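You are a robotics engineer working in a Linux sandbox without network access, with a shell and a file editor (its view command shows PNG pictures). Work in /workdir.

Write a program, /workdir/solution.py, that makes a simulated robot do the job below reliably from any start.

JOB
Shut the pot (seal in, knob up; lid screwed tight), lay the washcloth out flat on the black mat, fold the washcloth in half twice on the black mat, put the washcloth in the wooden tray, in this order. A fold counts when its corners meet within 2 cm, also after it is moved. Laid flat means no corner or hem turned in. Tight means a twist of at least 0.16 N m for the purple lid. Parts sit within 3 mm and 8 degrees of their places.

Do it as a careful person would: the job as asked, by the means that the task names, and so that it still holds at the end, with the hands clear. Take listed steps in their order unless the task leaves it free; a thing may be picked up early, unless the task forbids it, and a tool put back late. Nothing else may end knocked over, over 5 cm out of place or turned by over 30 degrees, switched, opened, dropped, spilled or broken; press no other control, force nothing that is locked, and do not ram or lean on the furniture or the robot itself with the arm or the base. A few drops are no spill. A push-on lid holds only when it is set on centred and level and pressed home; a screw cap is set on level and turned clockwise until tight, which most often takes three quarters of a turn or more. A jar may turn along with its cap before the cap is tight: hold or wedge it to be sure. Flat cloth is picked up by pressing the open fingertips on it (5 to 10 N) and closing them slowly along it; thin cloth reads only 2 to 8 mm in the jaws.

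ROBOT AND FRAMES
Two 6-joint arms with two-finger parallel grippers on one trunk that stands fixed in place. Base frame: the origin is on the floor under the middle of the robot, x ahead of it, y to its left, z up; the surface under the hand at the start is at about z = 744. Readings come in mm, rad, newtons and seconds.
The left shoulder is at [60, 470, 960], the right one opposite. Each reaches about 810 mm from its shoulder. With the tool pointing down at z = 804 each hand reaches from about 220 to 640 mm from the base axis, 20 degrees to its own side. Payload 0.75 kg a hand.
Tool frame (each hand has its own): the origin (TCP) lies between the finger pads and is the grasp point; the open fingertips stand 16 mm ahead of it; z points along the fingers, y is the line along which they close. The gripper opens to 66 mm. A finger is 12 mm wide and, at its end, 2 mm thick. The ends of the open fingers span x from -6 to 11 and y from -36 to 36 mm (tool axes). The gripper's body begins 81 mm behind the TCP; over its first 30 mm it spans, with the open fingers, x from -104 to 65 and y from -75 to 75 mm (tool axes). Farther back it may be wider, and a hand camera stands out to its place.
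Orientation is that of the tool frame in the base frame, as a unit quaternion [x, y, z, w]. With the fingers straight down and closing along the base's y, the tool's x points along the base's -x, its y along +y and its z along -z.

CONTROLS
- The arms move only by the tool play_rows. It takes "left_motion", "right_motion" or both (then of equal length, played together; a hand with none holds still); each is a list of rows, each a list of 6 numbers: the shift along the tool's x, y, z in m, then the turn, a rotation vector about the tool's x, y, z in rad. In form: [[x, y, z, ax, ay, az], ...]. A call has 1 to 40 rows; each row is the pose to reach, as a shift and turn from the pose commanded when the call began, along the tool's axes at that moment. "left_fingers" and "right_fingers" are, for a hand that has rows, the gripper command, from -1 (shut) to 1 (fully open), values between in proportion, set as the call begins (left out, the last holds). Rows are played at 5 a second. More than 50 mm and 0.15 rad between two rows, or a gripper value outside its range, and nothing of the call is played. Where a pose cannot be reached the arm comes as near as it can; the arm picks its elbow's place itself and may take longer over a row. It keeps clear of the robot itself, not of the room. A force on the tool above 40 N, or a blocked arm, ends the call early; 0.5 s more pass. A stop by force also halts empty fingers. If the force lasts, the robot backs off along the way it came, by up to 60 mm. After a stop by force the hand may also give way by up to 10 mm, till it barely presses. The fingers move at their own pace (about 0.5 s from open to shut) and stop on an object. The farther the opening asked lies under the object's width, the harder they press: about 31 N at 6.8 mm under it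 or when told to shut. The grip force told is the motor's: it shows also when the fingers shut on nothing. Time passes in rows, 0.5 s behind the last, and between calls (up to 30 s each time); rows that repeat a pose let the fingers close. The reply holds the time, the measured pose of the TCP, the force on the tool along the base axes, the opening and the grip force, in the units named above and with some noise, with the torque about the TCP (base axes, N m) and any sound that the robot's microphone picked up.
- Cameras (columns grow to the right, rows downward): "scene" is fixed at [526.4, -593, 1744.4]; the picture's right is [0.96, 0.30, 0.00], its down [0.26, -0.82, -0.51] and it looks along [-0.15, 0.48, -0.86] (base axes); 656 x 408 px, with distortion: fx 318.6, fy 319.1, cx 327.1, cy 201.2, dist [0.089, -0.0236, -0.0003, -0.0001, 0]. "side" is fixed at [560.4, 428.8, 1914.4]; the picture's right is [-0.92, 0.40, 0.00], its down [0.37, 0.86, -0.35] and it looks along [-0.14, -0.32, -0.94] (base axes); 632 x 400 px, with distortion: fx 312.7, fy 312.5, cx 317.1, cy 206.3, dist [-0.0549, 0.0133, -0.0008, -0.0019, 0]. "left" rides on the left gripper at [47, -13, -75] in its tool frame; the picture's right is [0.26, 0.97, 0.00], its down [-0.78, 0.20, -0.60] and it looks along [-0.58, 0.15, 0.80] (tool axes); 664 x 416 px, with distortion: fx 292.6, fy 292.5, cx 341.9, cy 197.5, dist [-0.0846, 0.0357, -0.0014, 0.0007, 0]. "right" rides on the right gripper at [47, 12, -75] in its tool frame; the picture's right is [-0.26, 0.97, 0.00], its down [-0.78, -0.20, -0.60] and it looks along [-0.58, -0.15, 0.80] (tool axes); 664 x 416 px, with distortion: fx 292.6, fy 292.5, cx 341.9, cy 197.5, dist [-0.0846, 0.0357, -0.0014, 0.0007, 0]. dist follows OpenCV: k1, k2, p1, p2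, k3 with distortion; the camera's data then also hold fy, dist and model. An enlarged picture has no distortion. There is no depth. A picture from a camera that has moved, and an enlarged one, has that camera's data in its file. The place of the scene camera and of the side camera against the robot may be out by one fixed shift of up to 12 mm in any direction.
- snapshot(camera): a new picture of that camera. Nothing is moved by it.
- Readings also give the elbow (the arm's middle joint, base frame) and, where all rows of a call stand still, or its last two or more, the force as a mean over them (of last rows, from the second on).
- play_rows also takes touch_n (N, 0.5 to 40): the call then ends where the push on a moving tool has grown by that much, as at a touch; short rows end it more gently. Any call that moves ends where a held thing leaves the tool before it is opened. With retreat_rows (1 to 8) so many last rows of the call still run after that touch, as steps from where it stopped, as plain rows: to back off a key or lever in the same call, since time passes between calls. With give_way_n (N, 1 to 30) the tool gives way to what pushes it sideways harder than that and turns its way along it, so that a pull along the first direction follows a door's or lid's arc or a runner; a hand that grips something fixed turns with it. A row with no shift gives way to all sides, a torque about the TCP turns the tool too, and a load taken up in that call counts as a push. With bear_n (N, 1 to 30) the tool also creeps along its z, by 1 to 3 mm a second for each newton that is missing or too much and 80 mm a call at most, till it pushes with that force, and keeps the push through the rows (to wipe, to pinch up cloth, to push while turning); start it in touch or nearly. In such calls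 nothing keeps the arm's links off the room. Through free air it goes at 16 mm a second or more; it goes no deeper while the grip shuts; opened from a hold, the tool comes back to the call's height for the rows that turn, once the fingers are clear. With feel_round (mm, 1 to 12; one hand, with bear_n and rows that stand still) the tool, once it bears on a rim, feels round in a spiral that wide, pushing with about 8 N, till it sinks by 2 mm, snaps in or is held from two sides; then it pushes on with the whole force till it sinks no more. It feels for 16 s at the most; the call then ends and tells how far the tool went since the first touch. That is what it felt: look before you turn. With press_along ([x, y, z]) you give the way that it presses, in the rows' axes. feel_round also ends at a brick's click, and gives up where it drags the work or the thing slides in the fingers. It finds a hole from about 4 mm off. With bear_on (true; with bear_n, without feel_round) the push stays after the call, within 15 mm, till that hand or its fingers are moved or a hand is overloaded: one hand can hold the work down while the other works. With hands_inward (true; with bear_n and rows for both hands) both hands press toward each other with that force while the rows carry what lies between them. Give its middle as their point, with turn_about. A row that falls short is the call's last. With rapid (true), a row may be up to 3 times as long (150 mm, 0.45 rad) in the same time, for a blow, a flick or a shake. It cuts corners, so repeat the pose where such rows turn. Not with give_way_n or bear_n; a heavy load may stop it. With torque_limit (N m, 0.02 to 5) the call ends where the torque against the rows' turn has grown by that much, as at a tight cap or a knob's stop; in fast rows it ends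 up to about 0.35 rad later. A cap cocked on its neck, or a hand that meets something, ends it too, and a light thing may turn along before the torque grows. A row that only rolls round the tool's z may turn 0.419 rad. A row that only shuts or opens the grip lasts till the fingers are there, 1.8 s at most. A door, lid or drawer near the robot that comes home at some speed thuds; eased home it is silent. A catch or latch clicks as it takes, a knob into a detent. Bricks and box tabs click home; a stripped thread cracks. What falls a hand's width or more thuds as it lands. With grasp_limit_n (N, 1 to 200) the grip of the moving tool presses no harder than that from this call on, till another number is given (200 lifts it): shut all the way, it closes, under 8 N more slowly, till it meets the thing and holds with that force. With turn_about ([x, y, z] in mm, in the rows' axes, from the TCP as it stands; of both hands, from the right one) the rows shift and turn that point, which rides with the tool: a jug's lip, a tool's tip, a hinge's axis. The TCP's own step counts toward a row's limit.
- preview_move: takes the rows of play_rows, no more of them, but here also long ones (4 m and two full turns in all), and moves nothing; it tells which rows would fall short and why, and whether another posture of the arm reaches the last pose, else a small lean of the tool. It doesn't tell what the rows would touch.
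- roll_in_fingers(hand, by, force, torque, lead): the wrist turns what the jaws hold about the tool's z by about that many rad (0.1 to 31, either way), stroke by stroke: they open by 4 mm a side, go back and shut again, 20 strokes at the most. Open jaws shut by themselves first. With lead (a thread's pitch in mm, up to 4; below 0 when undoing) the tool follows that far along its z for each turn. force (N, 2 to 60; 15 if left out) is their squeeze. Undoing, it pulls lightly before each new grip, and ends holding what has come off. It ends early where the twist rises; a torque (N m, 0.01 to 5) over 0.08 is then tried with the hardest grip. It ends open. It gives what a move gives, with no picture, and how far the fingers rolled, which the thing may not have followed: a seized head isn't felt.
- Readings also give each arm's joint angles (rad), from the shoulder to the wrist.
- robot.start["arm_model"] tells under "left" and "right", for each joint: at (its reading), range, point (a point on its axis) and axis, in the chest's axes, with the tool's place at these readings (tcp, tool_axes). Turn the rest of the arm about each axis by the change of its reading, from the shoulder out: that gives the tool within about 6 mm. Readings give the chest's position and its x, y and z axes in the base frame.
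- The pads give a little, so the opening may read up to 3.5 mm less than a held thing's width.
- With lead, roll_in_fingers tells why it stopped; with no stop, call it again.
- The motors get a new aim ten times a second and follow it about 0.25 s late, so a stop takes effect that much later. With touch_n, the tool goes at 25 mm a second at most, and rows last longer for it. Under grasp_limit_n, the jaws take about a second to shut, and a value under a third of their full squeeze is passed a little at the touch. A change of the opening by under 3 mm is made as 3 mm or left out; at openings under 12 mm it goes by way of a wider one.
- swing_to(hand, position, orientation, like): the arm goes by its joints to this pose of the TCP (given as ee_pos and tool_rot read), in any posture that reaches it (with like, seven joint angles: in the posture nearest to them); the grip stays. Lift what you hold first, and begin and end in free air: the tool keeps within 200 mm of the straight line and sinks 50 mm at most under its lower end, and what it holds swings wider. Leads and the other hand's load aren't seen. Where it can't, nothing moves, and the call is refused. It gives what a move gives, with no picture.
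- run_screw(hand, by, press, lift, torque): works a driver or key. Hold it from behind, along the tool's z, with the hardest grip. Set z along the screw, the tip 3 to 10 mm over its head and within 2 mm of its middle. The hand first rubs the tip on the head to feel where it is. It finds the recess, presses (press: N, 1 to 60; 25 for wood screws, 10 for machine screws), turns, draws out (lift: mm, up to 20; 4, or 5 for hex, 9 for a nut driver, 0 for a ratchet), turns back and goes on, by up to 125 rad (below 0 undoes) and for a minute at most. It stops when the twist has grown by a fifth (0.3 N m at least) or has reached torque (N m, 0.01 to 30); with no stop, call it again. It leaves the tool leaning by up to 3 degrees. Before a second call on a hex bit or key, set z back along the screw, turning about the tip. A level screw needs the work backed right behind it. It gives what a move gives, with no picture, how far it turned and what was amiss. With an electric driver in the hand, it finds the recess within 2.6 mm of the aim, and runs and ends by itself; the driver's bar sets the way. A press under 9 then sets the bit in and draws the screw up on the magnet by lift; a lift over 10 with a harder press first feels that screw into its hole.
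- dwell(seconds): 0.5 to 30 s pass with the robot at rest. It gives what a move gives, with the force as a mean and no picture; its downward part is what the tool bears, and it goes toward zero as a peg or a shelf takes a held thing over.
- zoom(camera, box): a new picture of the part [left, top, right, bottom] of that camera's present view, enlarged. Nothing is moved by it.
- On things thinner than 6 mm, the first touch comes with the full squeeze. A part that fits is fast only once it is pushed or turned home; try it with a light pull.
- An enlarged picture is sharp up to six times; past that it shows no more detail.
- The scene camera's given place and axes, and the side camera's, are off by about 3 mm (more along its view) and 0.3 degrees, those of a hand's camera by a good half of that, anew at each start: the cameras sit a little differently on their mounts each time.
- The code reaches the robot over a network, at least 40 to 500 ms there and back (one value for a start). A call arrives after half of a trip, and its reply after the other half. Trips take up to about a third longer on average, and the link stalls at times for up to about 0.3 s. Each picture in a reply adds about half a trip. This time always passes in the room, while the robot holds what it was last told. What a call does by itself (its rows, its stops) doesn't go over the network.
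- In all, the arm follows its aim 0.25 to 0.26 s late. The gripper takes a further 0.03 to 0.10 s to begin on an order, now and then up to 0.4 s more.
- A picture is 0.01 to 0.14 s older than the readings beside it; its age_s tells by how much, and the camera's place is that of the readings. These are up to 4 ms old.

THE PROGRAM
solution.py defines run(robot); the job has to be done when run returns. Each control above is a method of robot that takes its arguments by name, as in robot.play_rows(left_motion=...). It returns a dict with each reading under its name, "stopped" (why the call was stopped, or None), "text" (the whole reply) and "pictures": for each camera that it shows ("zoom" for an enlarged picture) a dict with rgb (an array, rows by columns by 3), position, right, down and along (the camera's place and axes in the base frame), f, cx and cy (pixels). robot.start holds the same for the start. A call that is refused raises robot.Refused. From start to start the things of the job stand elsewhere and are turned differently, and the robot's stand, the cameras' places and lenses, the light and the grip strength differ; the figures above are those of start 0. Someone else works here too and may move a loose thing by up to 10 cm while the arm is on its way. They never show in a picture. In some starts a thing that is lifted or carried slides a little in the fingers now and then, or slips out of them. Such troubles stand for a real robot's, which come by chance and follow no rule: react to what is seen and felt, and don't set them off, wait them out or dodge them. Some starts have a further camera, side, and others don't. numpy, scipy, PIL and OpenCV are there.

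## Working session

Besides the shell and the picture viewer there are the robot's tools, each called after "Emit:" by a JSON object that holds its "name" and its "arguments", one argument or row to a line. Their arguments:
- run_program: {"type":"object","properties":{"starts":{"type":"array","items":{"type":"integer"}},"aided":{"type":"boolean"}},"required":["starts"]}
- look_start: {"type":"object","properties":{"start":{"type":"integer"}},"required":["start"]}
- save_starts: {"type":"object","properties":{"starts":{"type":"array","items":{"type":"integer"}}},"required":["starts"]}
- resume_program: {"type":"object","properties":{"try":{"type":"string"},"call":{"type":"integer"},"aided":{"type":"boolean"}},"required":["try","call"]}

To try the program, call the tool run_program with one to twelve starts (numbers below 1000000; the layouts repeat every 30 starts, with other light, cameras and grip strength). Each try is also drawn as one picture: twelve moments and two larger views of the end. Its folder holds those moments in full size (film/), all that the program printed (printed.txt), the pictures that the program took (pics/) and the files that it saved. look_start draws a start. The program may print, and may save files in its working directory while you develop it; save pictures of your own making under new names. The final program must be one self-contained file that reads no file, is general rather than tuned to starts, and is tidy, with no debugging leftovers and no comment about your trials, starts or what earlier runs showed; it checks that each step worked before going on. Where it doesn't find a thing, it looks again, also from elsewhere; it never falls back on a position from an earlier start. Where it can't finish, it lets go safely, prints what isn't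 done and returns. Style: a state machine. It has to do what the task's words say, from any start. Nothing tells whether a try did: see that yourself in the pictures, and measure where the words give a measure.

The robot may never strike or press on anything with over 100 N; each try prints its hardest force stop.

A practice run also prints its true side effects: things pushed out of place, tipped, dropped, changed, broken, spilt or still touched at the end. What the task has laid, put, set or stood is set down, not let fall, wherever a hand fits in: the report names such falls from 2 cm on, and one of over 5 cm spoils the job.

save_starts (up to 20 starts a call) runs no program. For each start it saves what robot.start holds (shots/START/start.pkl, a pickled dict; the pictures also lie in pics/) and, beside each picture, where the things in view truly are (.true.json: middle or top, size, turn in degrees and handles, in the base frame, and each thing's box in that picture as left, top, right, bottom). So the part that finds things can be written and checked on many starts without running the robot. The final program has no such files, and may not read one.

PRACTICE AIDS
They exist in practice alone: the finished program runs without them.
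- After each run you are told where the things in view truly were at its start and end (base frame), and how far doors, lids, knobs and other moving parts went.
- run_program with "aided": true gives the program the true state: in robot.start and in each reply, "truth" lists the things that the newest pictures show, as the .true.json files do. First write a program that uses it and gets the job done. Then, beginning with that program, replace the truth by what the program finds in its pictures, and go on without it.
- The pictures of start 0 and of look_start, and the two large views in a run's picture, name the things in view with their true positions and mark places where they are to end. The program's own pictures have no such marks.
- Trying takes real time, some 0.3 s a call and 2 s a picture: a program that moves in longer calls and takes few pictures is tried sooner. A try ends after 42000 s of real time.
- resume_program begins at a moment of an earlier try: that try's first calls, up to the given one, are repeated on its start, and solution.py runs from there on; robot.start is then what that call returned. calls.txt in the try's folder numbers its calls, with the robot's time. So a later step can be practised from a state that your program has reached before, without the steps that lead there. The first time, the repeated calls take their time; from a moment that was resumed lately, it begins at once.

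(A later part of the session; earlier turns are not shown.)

```bash
cd /workdir; mkdir -p tools viz; cat > tools/summ.py <<'E'
import pickle, json, glob, numpy as np
from PIL import Image
ims=[]
for s in range(30):
    try: d=pickle.load(open(f'shots/{s}/start.pkl','rb'))
    except Exception as e: print(s,e); continue
    th={}
    for f in glob.glob(f'shots/{s}/pics/*.true.json'):
        for t in json.load(open(f))['things']: th[t['name']]=t
    print('---',s, list(d['pictures']), 'L',d['left_ee_pos'],'R',d['right_ee_pos'], 'scene',d['pictures']['scene']['position'])
    for n,t in th.items():
        print('   ',n,{k:v for k,v in t.items() if k not in('name','box','corners')})
E
python3 tools/summ.py
```

```text
--- 0 ['scene', 'right', 'left', 'side'] L [308.0, 328.2, 1046.3] R [287.1, 16.4, 966.3] scene [ 526.4 -593.  1744.4]
    body butter pot {'centre': [329.0, 371.0, 766.0], 'size': [54.0, 54.0, 52.0], 'yaw': -95.0, 'tilt': 0, 'foot_top_z': [740.0, 792.0]}
    white seal {'centre': [410.0, 619.0, 746.0], 'size': [41.0, 41.0, 12.0], 'yaw': 43.0, 'tilt': 0, 'foot_top_z': [740.0, 752.0]}
    purple lid {'centre': [315.0, 464.0, 750.0], 'size': [55.0, 55.0, 21.0], 'yaw': -130.0, 'tilt': 0, 'foot_top_z': [740.0, 761.0]}
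    washcloth {'centre': [557.0, 480.0, 757.0], 'top_z': 796.0, 'own_corners': [[566.0, 472.0, 741.0], [602.0, 387.0, 741.0], [498.0, 544.0, 741.0], [534.0, 624.0, 746.0]], 'lies_open': 0.3}
    black mat {'top': [490.0, 50.0, 744.0], 'size': [430.0, 420.0], 'yaw': -90.0}
    cloth tray {'top': [495.0, -363.0, 746.0], 'size': [216.0, 336.0], 'yaw': -90.0}
--- 1 ['scene', 'right', 'left', 'side'] L [379.2, 454.4, 1089.2] R [352.0, -11.9, 964.4] scene [ 695.1 -735.1 1672. ]
    body butter pot {'centre': [445.0, 289.0, 766.0], 'size': [54.0, 54.0, 52.0], 'yaw': -64.0, 'tilt': 0, 'foot_top_z': [740.0, 792.0]}
    white seal {'centre': [361.0, 307.0, 746.0], 'size': [41.0, 41.0, 12.0], 'yaw': -175.0, 'tilt': 0, 'foot_top_z': [740.0, 752.0]}
    purple lid {'centre': [412.0, 507.0, 750.0], 'size': [55.0, 55.0, 21.0], 'yaw': -92.0, 'tilt': 0, 'foot_top_z': [740.0, 761.0]}
    washcloth {'centre': [627.0, 368.0, 763.0], 'top_z': 806.0, 'own_corners': [[663.0, 378.0, 741.0], [699.0, 279.0, 749.0], [511.0, 372.0, 741.0], [567.0, 477.0, 741.0]], 'lies_open': 0.26}
    black mat {'top': [540.0, 0.0, 744.0], 'size': [430.0, 420.0], 'yaw': -90.0}
    cloth tray {'top': [532.0, -413.0, 746.0], 'size': [216.0, 336.0], 'yaw': -75.0}
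--- 2 ['scene', 'right', 'left', 'side'] L [379.2, 450.7, 1010.1] R [287.3, 17.1, 965.9] scene [ 426.5 -529.  1785.8]
    body butter pot {'centre': [317.0, 628.0, 766.0], 'size': [54.0, 54.0, 52.0], 'yaw': -85.0, 'tilt': 0, 'foot_top_z': [740.0, 792.0]}
    white seal {'centre': [350.0, 352.0, 746.0], 'size': [41.0, 41.0, 12.0], 'yaw': 7.0, 'tilt': 0, 'foot_top_z': [740.0, 752.0]}
    purple lid {'centre': [325.0, 471.0, 750.0], 'size': [55.0, 55.0, 21.0], 'yaw': 90.0, 'tilt': 0, 'foot_top_z': [740.0, 761.0]}
    washcloth {'centre': [563.0, 427.0, 763.0], 'top_z': 803.0, 'own_corners': [[598.0, 436.0, 748.0], [598.0, 324.0, 752.0], [485.0, 411.0, 744.0], [493.0, 538.0, 746.0]], 'lies_open': 0.24}
    black mat {'top': [490.0, 50.0, 744.0], 'size': [430.0, 420.0], 'yaw': -90.0}
    cloth tray {'top': [509.0, -322.0, 746.0], 'size': [216.0, 336.0], 'yaw': -94.0}
--- 3 ['scene', 'right', 'left', 'side'] L [315.3, 419.2, 1079.8] R [286.9, 21.0, 966.0] scene [  599.3 -1141.3  1627. ]
    body butter pot {'centre': [446.0, 355.0, 766.0], 'size': [54.0, 54.0, 52.0], 'yaw': 69.0, 'tilt': 0, 'foot_top_z': [740.0, 792.0]}
    white seal {'centre': [415.0, 537.0, 746.0], 'size': [41.0, 41.0, 12.0], 'yaw': -52.0, 'tilt': 0, 'foot_top_z': [740.0, 752.0]}
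    purple lid {'centre': [506.0, 480.0, 751.0], 'size': [55.0, 55.0, 21.0], 'yaw': 1.0, 'tilt': 2, 'foot_top_z': [740.0, 763.0]}
    washcloth {'centre': [615.0, 383.0, 757.0], 'top_z': 796.0, 'own_corners': [[627.0, 353.0, 745.0], [673.0, 286.0, 741.0], [544.0, 415.0, 745.0], [616.0, 527.0, 743.0]], 'lies_open': 0.33}
    black mat {'top': [590.0, 0.0, 744.0], 'size': [430.0, 420.0], 'yaw': -90.0}
    cloth tray {'top': [541.0, -382.0, 746.0], 'size': [216.0, 336.0], 'yaw': -90.0}
--- 4 ['scene', 'right', 'left', 'side'] L [357.8, 389.4, 991.3] R [287.5, 14.7, 966.1] scene [ 696.  -766.1 1567.6]
    body butter pot {'centre': [427.0, 305.0, 766.0], 'size': [54.0, 54.0, 52.0], 'yaw': -95.0, 'tilt': 0, 'foot_top_z': [740.0, 792.0]}
    white seal {'centre': [426.0, 435.0, 746.0], 'size': [41.0, 41.0, 12.0], 'yaw': -159.0, 'tilt': 0, 'foot_top_z': [740.0, 752.0]}
    purple lid {'centre': [394.0, 519.0, 750.0], 'size': [55.0, 55.0, 21.0], 'yaw': 163.0, 'tilt': 0, 'foot_top_z': [740.0, 761.0]}
    washcloth {'centre': [620.0, 347.0, 768.0], 'top_z': 823.0, 'own_corners': [[623.0, 352.0, 741.0], [646.0, 258.0, 741.0], [559.0, 393.0, 741.0], [629.0, 465.0, 743.0]], 'lies_open': 0.22}
    black mat {'top': [540.0, 0.0, 744.0], 'size': [430.0, 420.0], 'yaw': -90.0}
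    cloth tray {'top': [533.0, -401.0, 746.0], 'size': [216.0, 336.0], 'yaw': -90.0}
--- 5 ['scene', 'right', 'left', 'side'] L [383.3, 439.7, 1076.5] R [352.3, 13.7, 965.4] scene [  728.  -1543.1  1864.1]
    body butter pot {'centre': [383.0, 323.0, 766.0], 'size': [54.0, 54.0, 52.0], 'yaw': -111.0, 'tilt': 0, 'foot_top_z': [740.0, 792.0]}
    white seal {'centre': [490.0, 378.0, 746.0], 'size': [41.0, 41.0, 12.0], 'yaw': 61.0, 'tilt': 0, 'foot_top_z': [740.0, 752.0]}
    purple lid {'centre': [498.0, 569.0, 750.0], 'size': [55.0, 55.0, 21.0], 'yaw': 11.0, 'tilt': 0, 'foot_top_z': [740.0, 761.0]}
    washcloth {'centre': [660.0, 394.0, 758.0], 'top_z': 798.0, 'own_corners': [[692.0, 398.0, 742.0], [716.0, 312.0, 741.0], [614.0, 452.0, 741.0], [624.0, 522.0, 741.0]], 'lies_open': 0.3}
    black mat {'top': [590.0, 50.0, 744.0], 'size': [430.0, 420.0], 'yaw': -90.0}
    cloth tray {'top': [661.0, -351.0, 746.0], 'size': [216.0, 336.0], 'yaw': -107.0}
--- 6 ['scene', 'right', 'left', 'side'] L [347.4, 461.1, 1008.5] R [352.0, -4.0, 965.5] scene [-208.7  308.5 1690.1]
    body butter pot {'centre': [339.0, 287.0, 766.0], 'size': [54.0, 54.0, 52.0], 'yaw': 37.0, 'tilt': 0, 'foot_top_z': [740.0, 792.0]}
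    white seal {'centre': [325.0, 370.0, 746.0], 'size': [41.0, 41.0, 12.0], 'yaw': 32.0, 'tilt': 0, 'foot_top_z': [740.0, 752.0]}
    purple lid {'centre': [331.0, 462.0, 750.0], 'size': [55.0, 55.0, 21.0], 'yaw': 60.0, 'tilt': 0, 'foot_top_z': [740.0, 761.0]}
    washcloth {'centre': [572.0, 396.0, 761.0], 'top_z': 800.0, 'own_corners': [[605.0, 395.0, 743.0], [622.0, 312.0, 747.0], [533.0, 378.0, 741.0], [511.0, 536.0, 752.0]], 'lies_open': 0.26}
    black mat {'top': [490.0, 0.0, 744.0], 'size': [430.0, 420.0], 'yaw': -90.0}
    cloth tray {'top': [465.0, -400.0, 746.0], 'size': [216.0, 336.0], 'yaw': -85.0}
--- 7 ['scene', 'right', 'left', 'side'] L [358.2, 369.6, 1088.9] R [352.7, 10.0, 965.7] scene [ 628.1 -824.  1475.9]
    body butter pot {'centre': [422.0, 301.0, 766.0], 'size': [54.0, 54.0, 52.0], 'yaw': -172.0, 'tilt': 0, 'foot_top_z': [740.0, 792.0]}
    white seal {'centre': [413.0, 432.0, 746.0], 'size': [41.0, 41.0, 12.0], 'yaw': -110.0, 'tilt': 0, 'foot_top_z': [740.0, 752.0]}
    purple lid {'centre': [326.0, 456.0, 750.0], 'size': [55.0, 55.0, 21.0], 'yaw': -59.0, 'tilt': 0, 'foot_top_z': [740.0, 761.0]}
    washcloth {'centre': [626.0, 393.0, 762.0], 'top_z': 806.0, 'own_corners': [[640.0, 384.0, 741.0], [700.0, 320.0, 742.0], [533.0, 405.0, 741.0], [582.0, 519.0, 743.0]], 'lies_open': 0.29}
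    black mat {'top': [540.0, 0.0, 744.0], 'size': [430.0, 420.0], 'yaw': -90.0}
    cloth tray {'top': [548.0, -354.0, 746.0], 'size': [216.0, 336.0], 'yaw': -89.0}
--- 8 ['scene', 'right', 'left', 'side'] L [278.2, 365.3, 1090.9] R [284.4, 46.9, 965.7] scene [-275.9  243.3 1706.6]
    body butter pot {'centre': [383.0, 267.0, 766.0], 'size': [54.0, 54.0, 52.0], 'yaw': -100.0, 'tilt': 0, 'foot_top_z': [740.0, 792.0]}
    white seal {'centre': [280.0, 385.0, 746.0], 'size': [41.0, 41.0, 12.0], 'yaw': -117.0, 'tilt': 0, 'foot_top_z': [740.0, 752.0]}
    purple lid {'centre': [347.0, 530.0, 750.0], 'size': [55.0, 55.0, 21.0], 'yaw': -71.0, 'tilt': 0, 'foot_top_z': [740.0, 761.0]}
    washcloth {'centre': [474.0, 392.0, 758.0], 'top_z': 797.0, 'own_corners': [[512.0, 395.0, 743.0], [551.0, 297.0, 748.0], [422.0, 443.0, 741.0], [424.0, 530.0, 748.0]], 'lies_open': 0.29}
    black mat {'top': [440.0, 0.0, 744.0], 'size': [430.0, 420.0], 'yaw': -90.0}
    cloth tray {'top': [482.0, -371.0, 746.0], 'size': [216.0, 336.0], 'yaw': -93.0}
--- 9 ['scene', 'right', 'left', 'side'] L [327.2, 475.7, 1046.9] R [284.6, 46.1, 964.4] scene [ 555.5 -826.2 1409.1]
    body butter pot {'centre': [306.0, 319.0, 766.0], 'size': [54.0, 54.0, 52.0], 'yaw': -93.0, 'tilt': 0, 'foot_top_z': [740.0, 792.0]}
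    white seal {'centre': [394.0, 351.0, 746.0], 'size': [41.0, 41.0, 12.0], 'yaw': 6.0, 'tilt': 0, 'foot_top_z': [740.0, 752.0]}
    purple lid {'centre': [368.0, 487.0, 750.0], 'size': [55.0, 55.0, 21.0], 'yaw': 169.0, 'tilt': 0, 'foot_top_z': [740.0, 761.0]}
    washcloth {'centre': [550.0, 413.0, 762.0], 'top_z': 815.0, 'own_corners': [[563.0, 410.0, 741.0], [593.0, 322.0, 746.0], [496.0, 465.0, 741.0], [568.0, 547.0, 744.0]], 'lies_open': 0.24}
    black mat {'top': [490.0, 50.0, 744.0], 'size': [430.0, 420.0], 'yaw': -90.0}
    cloth tray {'top': [534.0, -301.0, 746.0], 'size': [216.0, 336.0], 'yaw': -90.0}
--- 10 ['scene', 'right', 'left', 'side'] L [428.8, 379.1, 1074.7] R [351.9, -18.9, 966.2] scene [ 565.8 -908.2 1510.2]
    body butter pot {'centre': [437.0, 291.0, 766.0], 'size': [54.0, 54.0, 52.0], 'yaw': 108.0, 'tilt': 0, 'foot_top_z': [740.0, 792.0]}
    white seal {'centre': [360.0, 431.0, 746.0], 'size': [41.0, 41.0, 12.0], 'yaw': 111.0, 'tilt': 0, 'foot_top_z': [740.0, 752.0]}
    purple lid {'centre': [353.0, 353.0, 750.0], 'size': [55.0, 55.0, 21.0], 'yaw': -166.0, 'tilt': 0, 'foot_top_z': [740.0, 761.0]}
    washcloth {'centre': [593.0, 368.0, 759.0], 'top_z': 799.0, 'own_corners': [[660.0, 384.0, 741.0], [661.0, 288.0, 741.0], [515.0, 401.0, 742.0], [548.0, 497.0, 741.0]], 'lies_open': 0.3}
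    black mat {'top': [540.0, 0.0, 744.0], 'size': [430.0, 420.0], 'yaw': -90.0}
    cloth tray {'top': [615.0, -400.0, 746.0], 'size': [216.0, 336.0], 'yaw': -83.0}
--- 11 ['scene', 'right', 'left', 'side'] L [345.1, 459.0, 990.2] R [287.3, 18.4, 965.5] scene [ 304.9 -850.5 1511.5]
    body butter pot {'centre': [298.0, 301.0, 766.0], 'size': [54.0, 54.0, 52.0], 'yaw': -161.0, 'tilt': 0, 'foot_top_z': [740.0, 792.0]}
    white seal {'centre': [233.0, 428.0, 746.0], 'size': [41.0, 41.0, 12.0], 'yaw': 97.0, 'tilt': 0, 'foot_top_z': [740.0, 752.0]}
    purple lid {'centre': [333.0, 467.0, 750.0], 'size': [55.0, 55.0, 21.0], 'yaw': -138.0, 'tilt': 0, 'foot_top_z': [740.0, 761.0]}
    washcloth {'centre': [534.0, 377.0, 756.0], 'top_z': 792.0, 'own_corners': [[569.0, 379.0, 746.0], [573.0, 287.0, 741.0], [475.0, 414.0, 741.0], [500.0, 529.0, 744.0]], 'lies_open': 0.29}
    black mat {'top': [440.0, 0.0, 744.0], 'size': [430.0, 420.0], 'yaw': -90.0}
    cloth tray {'top': [498.0, -369.0, 746.0], 'size': [216.0, 336.0], 'yaw': -84.0}
--- 12 ['scene', 'right', 'left', 'side'] L [393.6, 373.1, 1093.5] R [352.5, -3.6, 965.4] scene [ 620.6 -905.9 1420.7]
    body butter pot {'centre': [391.0, 278.0, 766.0], 'size': [54.0, 54.0, 52.0], 'yaw': 90.0, 'tilt': 0, 'foot_top_z': [740.0, 792.0]}
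    white seal {'centre': [386.0, 436.0, 746.0], 'size': [41.0, 41.0, 12.0], 'yaw': -82.0, 'tilt': 0, 'foot_top_z': [740.0, 752.0]}
    purple lid {'centre': [470.0, 508.0, 750.0], 'size': [55.0, 55.0, 21.0], 'yaw': -61.0, 'tilt': 0, 'foot_top_z': [740.0, 761.0]}
    washcloth {'centre': [575.0, 326.0, 755.0], 'top_z': 789.0, 'own_corners': [[622.0, 331.0, 745.0], [620.0, 248.0, 741.0], [535.0, 310.0, 741.0], [547.0, 486.0, 742.0]], 'lies_open': 0.36}
    black mat {'top': [540.0, 0.0, 744.0], 'size': [430.0, 420.0], 'yaw': -90.0}
    cloth tray {'top': [584.0, -380.0, 746.0], 'size': [216.0, 336.0], 'yaw': -85.0}
--- 13 ['scene', 'right', 'left', 'side'] L [322.4, 485.0, 1087.9] R [284.5, 42.6, 965.7] scene [ 442.1 -818.7 1519. ]
    body butter pot {'centre': [354.0, 429.0, 766.0], 'size': [54.0, 54.0, 52.0], 'yaw': 7.0, 'tilt': 0, 'foot_top_z': [740.0, 792.0]}
    white seal {'centre': [268.0, 482.0, 746.0], 'size': [41.0, 41.0, 12.0], 'yaw': -109.0, 'tilt': 0, 'foot_top_z': [740.0, 752.0]}
    purple lid {'centre': [355.0, 527.0, 750.0], 'size': [55.0, 55.0, 21.0], 'yaw': 66.0, 'tilt': 0, 'foot_top_z': [740.0, 761.0]}
    washcloth {'centre': [579.0, 408.0, 762.0], 'top_z': 804.0, 'own_corners': [[604.0, 407.0, 741.0], [662.0, 328.0, 750.0], [494.0, 432.0, 742.0], [527.0, 526.0, 741.0]], 'lies_open': 0.29}
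    black mat {'top': [490.0, 50.0, 744.0], 'size': [430.0, 420.0], 'yaw': -90.0}
    cloth tray {'top': [493.0, -357.0, 746.0], 'size': [216.0, 336.0], 'yaw': -98.0}
--- 14 ['scene', 'right', 'left', 'side'] L [343.7, 412.6, 1022.4] R [352.0, 1.3, 964.3] scene [-318.6  318.2 1579.9]
    body butter pot {'centre': [339.0, 327.0, 766.0], 'size': [54.0, 54.0, 52.0], 'yaw': -68.0, 'tilt': 0, 'foot_top_z': [740.0, 792.0]}
    white seal {'centre': [357.0, 444.0, 746.0], 'size': [41.0, 41.0, 12.0], 'yaw': 83.0, 'tilt': 0, 'foot_top_z': [740.0, 752.0]}
    purple lid {'centre': [335.0, 545.0, 750.0], 'size': [55.0, 55.0, 21.0], 'yaw': -18.0, 'tilt': 0, 'foot_top_z': [740.0, 761.0]}
    washcloth {'centre': [546.0, 432.0, 762.0], 'top_z': 810.0, 'own_corners': [[562.0, 430.0, 741.0], [601.0, 344.0, 741.0], [467.0, 466.0, 741.0], [480.0, 557.0, 742.0]], 'lies_open': 0.26}
    black mat {'top': [490.0, 50.0, 744.0], 'size': [430.0, 420.0], 'yaw': -90.0}
    cloth tray {'top': [463.0, -355.0, 746.0], 'size': [216.0, 336.0], 'yaw': -90.0}
    wooden tray {'centre': [463.0, -355.0, 754.0], 'size': [230.0, 350.0, 28.0], 'yaw': -90.0, 'tilt': 0, 'foot_top_z': [740.0, 768.0]}
--- 15 ['scene', 'right', 'left', 'side'] L [311.5, 332.2, 1017.9] R [287.0, 18.2, 965.8] scene [ 631.7 -825.9 1453.9]
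    body butter pot {'centre': [352.0, 399.0, 766.0], 'size': [54.0, 54.0, 52.0], 'yaw': -26.0, 'tilt': 0, 'foot_top_z': [740.0, 792.0]}
    white seal {'centre': [276.0, 403.0, 746.0], 'size': [41.0, 41.0, 12.0], 'yaw': 6.0, 'tilt': 0, 'foot_top_z': [740.0, 752.0]}
    purple lid {'centre': [342.0, 508.0, 750.0], 'size': [55.0, 55.0, 21.0], 'yaw': 153.0, 'tilt': 0, 'foot_top_z': [740.0, 761.0]}
    washcloth {'centre': [564.0, 402.0, 757.0], 'top_z': 795.0, 'own_corners': [[608.0, 405.0, 745.0], [610.0, 311.0, 741.0], [512.0, 449.0, 741.0], [533.0, 547.0, 742.0]], 'lies_open': 0.31}
    black mat {'top': [490.0, 50.0, 744.0], 'size': [430.0, 420.0], 'yaw': -90.0}
    cloth tray {'top': [571.0, -327.0, 746.0], 'size': [216.0, 336.0], 'yaw': -93.0}
--- 16 ['scene', 'right', 'left', 'side'] L [395.7, 388.9, 1020.8] R [288.1, -10.7, 1048.9] scene [ 174.6 -862.8 1461. ]
    body butter pot {'centre': [360.0, 265.0, 766.0], 'size': [54.0, 54.0, 52.0], 'yaw': 18.0, 'tilt': 0, 'foot_top_z': [740.0, 792.0]}
    white seal {'centre': [435.0, 355.0, 746.0], 'size': [41.0, 41.0, 12.0], 'yaw': 178.0, 'tilt': 0, 'foot_top_z': [740.0, 752.0]}
    purple lid {'centre': [430.0, 463.0, 750.0], 'size': [55.0, 55.0, 21.0], 'yaw': 1.0, 'tilt': 0, 'foot_top_z': [740.0, 761.0]}
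    washcloth {'centre': [623.0, 392.0, 761.0], 'top_z': 803.0, 'own_corners': [[649.0, 413.0, 741.0], [705.0, 320.0, 741.0], [535.0, 403.0, 742.0], [574.0, 491.0, 743.0]], 'lies_open': 0.27}
    black mat {'top': [540.0, 0.0, 744.0], 'size': [430.0, 420.0], 'yaw': -90.0}
    cloth tray {'top': [538.0, -396.0, 746.0], 'size': [216.0, 336.0], 'yaw': -96.0}
--- 17 ['scene', 'right', 'left', 'side'] L [407.7, 396.1, 994.3] R [288.8, 4.4, 1045.2] scene [-315.7  289.  1511.6]
    body butter pot {'centre': [381.0, 340.0, 766.0], 'size': [54.0, 54.0, 52.0], 'yaw': 1.0, 'tilt': 0, 'foot_top_z': [740.0, 792.0]}
    white seal {'centre': [367.0, 270.0, 746.0], 'size': [41.0, 41.0, 12.0], 'yaw': -107.0, 'tilt': 0, 'foot_top_z': [740.0, 752.0]}
    purple lid {'centre': [412.0, 439.0, 750.0], 'size': [55.0, 55.0, 21.0], 'yaw': 103.0, 'tilt': 0, 'foot_top_z': [740.0, 761.0]}
    washcloth {'centre': [634.0, 390.0, 760.0], 'top_z': 797.0, 'own_corners': [[635.0, 375.0, 741.0], [657.0, 295.0, 741.0], [556.0, 441.0, 741.0], [628.0, 523.0, 742.0]], 'lies_open': 0.27}
    black mat {'top': [540.0, 0.0, 744.0], 'size': [430.0, 420.0], 'yaw': -90.0}
    cloth tray {'top': [494.0, -378.0, 746.0], 'size': [216.0, 336.0], 'yaw': -89.0}
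--- 18 ['scene', 'right', 'left', 'side'] L [349.1, 457.9, 1029.4] R [288.5, 3.7, 1044.2] scene [  563.9 -1852.5  2109.3]
    body butter pot {'centre': [393.0, 372.0, 766.0], 'size': [54.0, 54.0, 52.0], 'yaw': 174.0, 'tilt': 0, 'foot_top_z': [740.0, 792.0]}
    white seal {'centre': [311.0, 407.0, 746.0], 'size': [41.0, 41.0, 12.0], 'yaw': -19.0, 'tilt': 0, 'foot_top_z': [740.0, 752.0]}
    purple lid {'centre': [384.0, 592.0, 750.0], 'size': [55.0, 55.0, 21.0], 'yaw': 67.0, 'tilt': 0, 'foot_top_z': [740.0, 761.0]}
    washcloth {'centre': [586.0, 395.0, 757.0], 'top_z': 796.0, 'own_corners': [[632.0, 392.0, 747.0], [614.0, 311.0, 741.0], [535.0, 452.0, 741.0], [576.0, 545.0, 751.0]], 'lies_open': 0.28}
    black mat {'top': [490.0, 50.0, 744.0], 'size': [430.0, 420.0], 'yaw': -90.0}
    cloth tray {'top': [479.0, -324.0, 746.0], 'size': [216.0, 336.0], 'yaw': -91.0}
--- 19 ['scene', 'right', 'left', 'side'] L [271.2, 399.4, 1061.1] R [352.4, 10.7, 965.3] scene [ 653.5 -868.8 2042.6]
    body butter pot {'centre': [336.0, 286.0, 766.0], 'size': [54.0, 54.0, 52.0], 'yaw': 176.0, 'tilt': 0, 'foot_top_z': [740.0, 792.0]}
    white seal {'centre': [451.0, 560.0, 746.0], 'size': [41.0, 41.0, 12.0], 'yaw': 86.0, 'tilt': 0, 'foot_top_z': [740.0, 752.0]}
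    purple lid {'centre': [317.0, 384.0, 750.0], 'size': [55.0, 55.0, 21.0], 'yaw': -173.0, 'tilt': 0, 'foot_top_z': [740.0, 761.0]}
    washcloth {'centre': [551.0, 314.0, 756.0], 'top_z': 793.0, 'own_corners': [[587.0, 313.0, 741.0], [618.0, 223.0, 750.0], [498.0, 308.0, 741.0], [502.0, 458.0, 742.0]], 'lies_open': 0.37}
    black mat {'top': [490.0, 0.0, 744.0], 'size': [430.0, 420.0], 'yaw': -90.0}
    cloth tray {'top': [483.0, -407.0, 746.0], 'size': [216.0, 336.0], 'yaw': -109.0}
--- 20 ['scene', 'right', 'left', 'side'] L [318.3, 345.6, 1014.4] R [285.7, 29.3, 965.9] scene [ 509.8 -732.2 1568.5]
    body butter pot {'centre': [353.0, 337.0, 766.0], 'size': [54.0, 54.0, 52.0], 'yaw': -120.0, 'tilt': 0, 'foot_top_z': [740.0, 792.0]}
    white seal {'centre': [324.0, 585.0, 746.0], 'size': [41.0, 41.0, 12.0], 'yaw': 110.0, 'tilt': 0, 'foot_top_z': [740.0, 752.0]}
    purple lid {'centre': [375.0, 496.0, 750.0], 'size': [55.0, 55.0, 21.0], 'yaw': 164.0, 'tilt': 0, 'foot_top_z': [740.0, 761.0]}
    washcloth {'centre': [572.0, 397.0, 760.0], 'top_z': 798.0, 'own_corners': [[609.0, 393.0, 747.0], [600.0, 302.0, 741.0], [522.0, 464.0, 741.0], [592.0, 554.0, 747.0]], 'lies_open': 0.29}
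    black mat {'top': [490.0, 50.0, 744.0], 'size': [430.0, 420.0], 'yaw': -90.0}
    cloth tray {'top': [465.0, -347.0, 746.0], 'size': [216.0, 336.0], 'yaw': -88.0}
--- 21 ['scene', 'right', 'left', 'side'] L [322.8, 330.2, 1065.8] R [353.2, 15.7, 968.4] scene [-356.7  315.1 1517.6]
    body butter pot {'centre': [404.0, 276.0, 766.0], 'size': [54.0, 54.0, 52.0], 'yaw': -51.0, 'tilt': 0, 'foot_top_z': [740.0, 792.0]}
    white seal {'centre': [300.0, 306.0, 746.0], 'size': [41.0, 41.0, 12.0], 'yaw': -160.0, 'tilt': 0, 'foot_top_z': [740.0, 752.0]}
    purple lid {'centre': [401.0, 503.0, 750.0], 'size': [55.0, 55.0, 21.0], 'yaw': -74.0, 'tilt': 0, 'foot_top_z': [740.0, 761.0]}
    washcloth {'centre': [569.0, 361.0, 756.0], 'top_z': 797.0, 'own_corners': [[605.0, 353.0, 741.0], [632.0, 261.0, 748.0], [499.0, 405.0, 741.0], [556.0, 520.0, 742.0]], 'lies_open': 0.35}
    black mat {'top': [490.0, 0.0, 744.0], 'size': [430.0, 420.0], 'yaw': -90.0}
    cloth tray {'top': [577.0, -377.0, 746.0], 'size': [216.0, 336.0], 'yaw': -83.0}
--- 22 ['scene', 'right', 'left', 'side'] L [410.9, 436.1, 1081.2] R [351.8, 3.5, 965.7] scene [-382.8  343.6 1523.2]
    body butter pot {'centre': [357.0, 288.0, 766.0], 'size': [54.0, 54.0, 52.0], 'yaw': -29.0, 'tilt': 0, 'foot_top_z': [740.0, 792.0]}
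    white seal {'centre': [347.0, 376.0, 746.0], 'size': [41.0, 41.0, 12.0], 'yaw': 119.0, 'tilt': 0, 'foot_top_z': [740.0, 752.0]}
    purple lid {'centre': [338.0, 474.0, 750.0], 'size': [55.0, 55.0, 21.0], 'yaw': -165.0, 'tilt': 0, 'foot_top_z': [740.0, 761.0]}
    washcloth {'centre': [580.0, 389.0, 765.0], 'top_z': 812.0, 'own_corners': [[588.0, 389.0, 741.0], [598.0, 290.0, 750.0], [532.0, 436.0, 741.0], [555.0, 515.0, 741.0]], 'lies_open': 0.24}
    black mat {'top': [490.0, 0.0, 744.0], 'size': [430.0, 420.0], 'yaw': -90.0}
    cloth tray {'top': [558.0, -396.0, 746.0], 'size': [216.0, 336.0], 'yaw': -100.0}
--- 23 ['scene', 'right', 'left', 'side'] L [300.2, 351.6, 1077.8] R [285.9, 29.0, 964.6] scene [ 520.5 -564.5 1732.1]
    body butter pot {'centre': [316.0, 413.0, 766.0], 'size': [54.0, 54.0, 52.0], 'yaw': -118.0, 'tilt': 0, 'foot_top_z': [740.0, 792.0]}
    white seal {'centre': [238.0, 442.0, 746.0], 'size': [41.0, 41.0, 12.0], 'yaw': -86.0, 'tilt': 0, 'foot_top_z': [740.0, 752.0]}
    purple lid {'centre': [277.0, 526.0, 750.0], 'size': [55.0, 55.0, 21.0], 'yaw': -117.0, 'tilt': 0, 'foot_top_z': [740.0, 761.0]}
    washcloth {'centre': [508.0, 464.0, 760.0], 'top_z': 803.0, 'own_corners': [[530.0, 458.0, 741.0], [565.0, 387.0, 741.0], [420.0, 462.0, 742.0], [456.0, 606.0, 743.0]], 'lies_open': 0.32}
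    black mat {'top': [440.0, 100.0, 744.0], 'size': [430.0, 420.0], 'yaw': -90.0}
    cloth tray {'top': [457.0, -309.0, 746.0], 'size': [216.0, 336.0], 'yaw': -98.0}
    wooden tray {'centre': [457.0, -309.0, 754.0], 'size': [230.0, 350.0, 28.0], 'yaw': -98.0, 'tilt': 0, 'foot_top_z': [740.0, 768.0]}
--- 24 ['scene', 'right', 'left', 'side'] L [284.2, 359.3, 1061.5] R [284.6, 43.0, 965.4] scene [ 420.  -845.3 1965.5]
    body butter pot {'centre': [332.0, 393.0, 766.0], 'size': [54.0, 54.0, 52.0], 'yaw': -32.0, 'tilt': 0, 'foot_top_z': [740.0, 792.0]}
    white seal {'centre': [302.0, 480.0, 746.0], 'size': [41.0, 41.0, 12.0], 'yaw': 97.0, 'tilt': 0, 'foot_top_z': [740.0, 752.0]}
    purple lid {'centre': [416.0, 602.0, 750.0], 'size': [55.0, 55.0, 21.0], 'yaw': 58.0, 'tilt': 0, 'foot_top_z': [740.0, 761.0]}
    washcloth {'centre': [567.0, 470.0, 764.0], 'top_z': 810.0, 'own_corners': [[575.0, 477.0, 741.0], [606.0, 374.0, 748.0], [503.0, 510.0, 741.0], [573.0, 600.0, 745.0]], 'lies_open': 0.23}
    black mat {'top': [490.0, 100.0, 744.0], 'size': [430.0, 420.0], 'yaw': -90.0}
    cloth tray {'top': [522.0, -302.0, 746.0], 'size': [216.0, 336.0], 'yaw': -96.0}
--- 25 ['scene', 'right', 'left', 'side'] L [383.6, 380.4, 991.5] R [285.7, 34.3, 966.1] scene [ 659.7 -868.8 1457.3]
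    body butter pot {'centre': [305.0, 290.0, 766.0], 'size': [54.0, 54.0, 52.0], 'yaw': 112.0, 'tilt': 0, 'foot_top_z': [740.0, 792.0]}
    white seal {'centre': [452.0, 281.0, 746.0], 'size': [41.0, 41.0, 12.0], 'yaw': -134.0, 'tilt': 0, 'foot_top_z': [740.0, 752.0]}
    purple lid {'centre': [493.0, 537.0, 750.0], 'size': [55.0, 55.0, 21.0], 'yaw': 129.0, 'tilt': 0, 'foot_top_z': [740.0, 761.0]}
    washcloth {'centre': [597.0, 357.0, 758.0], 'top_z': 791.0, 'own_corners': [[633.0, 369.0, 745.0], [647.0, 262.0, 755.0], [536.0, 333.0, 742.0], [540.0, 493.0, 742.0]], 'lies_open': 0.34}
    black mat {'top': [540.0, 0.0, 744.0], 'size': [430.0, 420.0], 'yaw': -90.0}
    cloth tray {'top': [560.0, -387.0, 746.0], 'size': [216.0, 336.0], 'yaw': -90.0}
--- 26 ['scene', 'right', 'left', 'side'] L [292.3, 390.3, 1066.9] R [352.1, -1.1, 965.7] scene [ 720.7 -596.6 1790.8]
    body butter pot {'centre': [359.0, 287.0, 766.0], 'size': [54.0, 54.0, 52.0], 'yaw': 99.0, 'tilt': 0, 'foot_top_z': [740.0, 792.0]}
    white seal {'centre': [375.0, 390.0, 746.0], 'size': [41.0, 41.0, 12.0], 'yaw': 108.0, 'tilt': 0, 'foot_top_z': [740.0, 752.0]}
    purple lid {'centre': [484.0, 545.0, 750.0], 'size': [55.0, 55.0, 21.0], 'yaw': 43.0, 'tilt': 0, 'foot_top_z': [740.0, 761.0]}
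    washcloth {'centre': [629.0, 344.0, 766.0], 'top_z': 819.0, 'own_corners': [[626.0, 337.0, 741.0], [658.0, 246.0, 749.0], [556.0, 376.0, 741.0], [622.0, 486.0, 741.0]], 'lies_open': 0.25}
    black mat {'top': [540.0, 0.0, 744.0], 'size': [430.0, 420.0], 'yaw': -90.0}
    cloth tray {'top': [586.0, -406.0, 746.0], 'size': [216.0, 336.0], 'yaw': -83.0}
--- 27 ['scene', 'right', 'left', 'side'] L [297.1, 347.1, 1081.6] R [352.0, -6.2, 965.5] scene [-308.5  327.7 1555.8]
    body butter pot {'centre': [392.0, 283.0, 766.0], 'size': [54.0, 54.0, 52.0], 'yaw': 119.0, 'tilt': 0, 'foot_top_z': [740.0, 792.0]}
    white seal {'centre': [422.0, 377.0, 746.0], 'size': [41.0, 41.0, 12.0], 'yaw': -171.0, 'tilt': 0, 'foot_top_z': [740.0, 752.0]}
    purple lid {'centre': [389.0, 484.0, 750.0], 'size': [55.0, 55.0, 21.0], 'yaw': -93.0, 'tilt': 0, 'foot_top_z': [740.0, 761.0]}
    washcloth {'centre': [613.0, 379.0, 757.0], 'top_z': 799.0, 'own_corners': [[634.0, 372.0, 741.0], [620.0, 285.0, 741.0], [537.0, 445.0, 741.0], [600.0, 518.0, 747.0]], 'lies_open': 0.27}
    black mat {'top': [540.0, 0.0, 744.0], 'size': [430.0, 420.0], 'yaw': -90.0}
    cloth tray {'top': [607.0, -371.0, 746.0], 'size': [216.0, 336.0], 'yaw': -97.0}
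--- 28 ['scene', 'right', 'left', 'side'] L [317.6, 482.6, 1053.7] R [287.8, 15.8, 1002.9] scene [ 674.1 -680.3 1624.3]
    body butter pot {'centre': [378.0, 364.0, 766.0], 'size': [54.0, 54.0, 52.0], 'yaw': 94.0, 'tilt': 0, 'foot_top_z': [740.0, 792.0]}
    white seal {'centre': [335.0, 501.0, 746.0], 'size': [41.0, 41.0, 12.0], 'yaw': -24.0, 'tilt': 0, 'foot_top_z': [740.0, 752.0]}
    purple lid {'centre': [431.0, 571.0, 750.0], 'size': [55.0, 55.0, 21.0], 'yaw': 79.0, 'tilt': 0, 'foot_top_z': [740.0, 761.0]}
    washcloth {'centre': [556.0, 422.0, 760.0], 'top_z': 794.0, 'own_corners': [[582.0, 416.0, 741.0], [624.0, 332.0, 751.0], [497.0, 378.0, 743.0], [511.0, 569.0, 742.0]], 'lies_open': 0.34}
    black mat {'top': [490.0, 50.0, 744.0], 'size': [430.0, 420.0], 'yaw': -90.0}
    cloth tray {'top': [531.0, -329.0, 746.0], 'size': [216.0, 336.0], 'yaw': -97.0}
--- 29 ['scene', 'right', 'left', 'side'] L [327.8, 448.3, 1066.0] R [286.8, 18.0, 966.2] scene [  467.3 -1048.   1815.2]
    body butter pot {'centre': [348.0, 278.0, 766.0], 'size': [54.0, 54.0, 52.0], 'yaw': -176.0, 'tilt': 0, 'foot_top_z': [740.0, 792.0]}
    white seal {'centre': [407.0, 524.0, 746.0], 'size': [41.0, 41.0, 12.0], 'yaw': 71.0, 'tilt': 0, 'foot_top_z': [740.0, 752.0]}
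    purple lid {'centre': [315.0, 374.0, 750.0], 'size': [55.0, 55.0, 21.0], 'yaw': -179.0, 'tilt': 0, 'foot_top_z': [740.0, 761.0]}
    washcloth {'centre': [579.0, 399.0, 757.0], 'top_z': 799.0, 'own_corners': [[626.0, 402.0, 742.0], [637.0, 322.0, 741.0], [527.0, 400.0, 741.0], [527.0, 555.0, 743.0]], 'lies_open': 0.34}
    black mat {'top': [490.0, 0.0, 744.0], 'size': [430.0, 420.0], 'yaw': -90.0}
    cloth tray {'top': [499.0, -372.0, 746.0], 'size': [216.0, 336.0], 'yaw': -86.0}
```

```bash
cd /workdir; cat > tools/mont.py <<'E'
import sys
from PIL import Image, ImageDraw
def mont(files,out,cols=3,scale=1.0,labels=None):
    ims=[Image.open(f).convert('RGB') if isinstance(f,str) else f for f in files]
    w=int(max(i.width for i in ims)*scale);h=int(max(i.height for i in ims)*scale)
    rows=(len(ims)+cols-1)//cols
    M=Image.new('RGB',(w*cols,h*rows))
    for k,i in enumerate(ims):
        i=i.resize((int(i.width*scale),int(i.height*scale)),Image.LANCZOS)
        d=ImageDraw.Draw(i); t=labels[k] if labels else (files[k][-34:] if isinstance(files[k],str) else str(k))
        d.rectangle((0,0,6*len(t)+4,12),fill=(0,0,0)); d.text((2,0),t,fill=(255,255,0))
        M.paste(i,((k%cols)*w,(k//cols)*h))
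    M.save(out)
if __name__=='__main__':
    mont(sys.argv[4:],sys.argv[1],int(sys.argv[2]),float(sys.argv[3]))
E
python3 tools/mont.py viz/a.png 4 0.75 $(for i in $(seq 1 16); do echo shots/$i/pics/000_scene.png; done)
python3 tools/mont.py viz/b.png 4 0.75 $(for i in $(seq 1 16); do echo shots/$i/pics/000_side.png; done)
python3 tools/mont.py viz/c.png 4 0.75 $(for i in $(seq 1 16); do echo shots/$i/pics/000_left.png; done)
```

```text
(no output)
```

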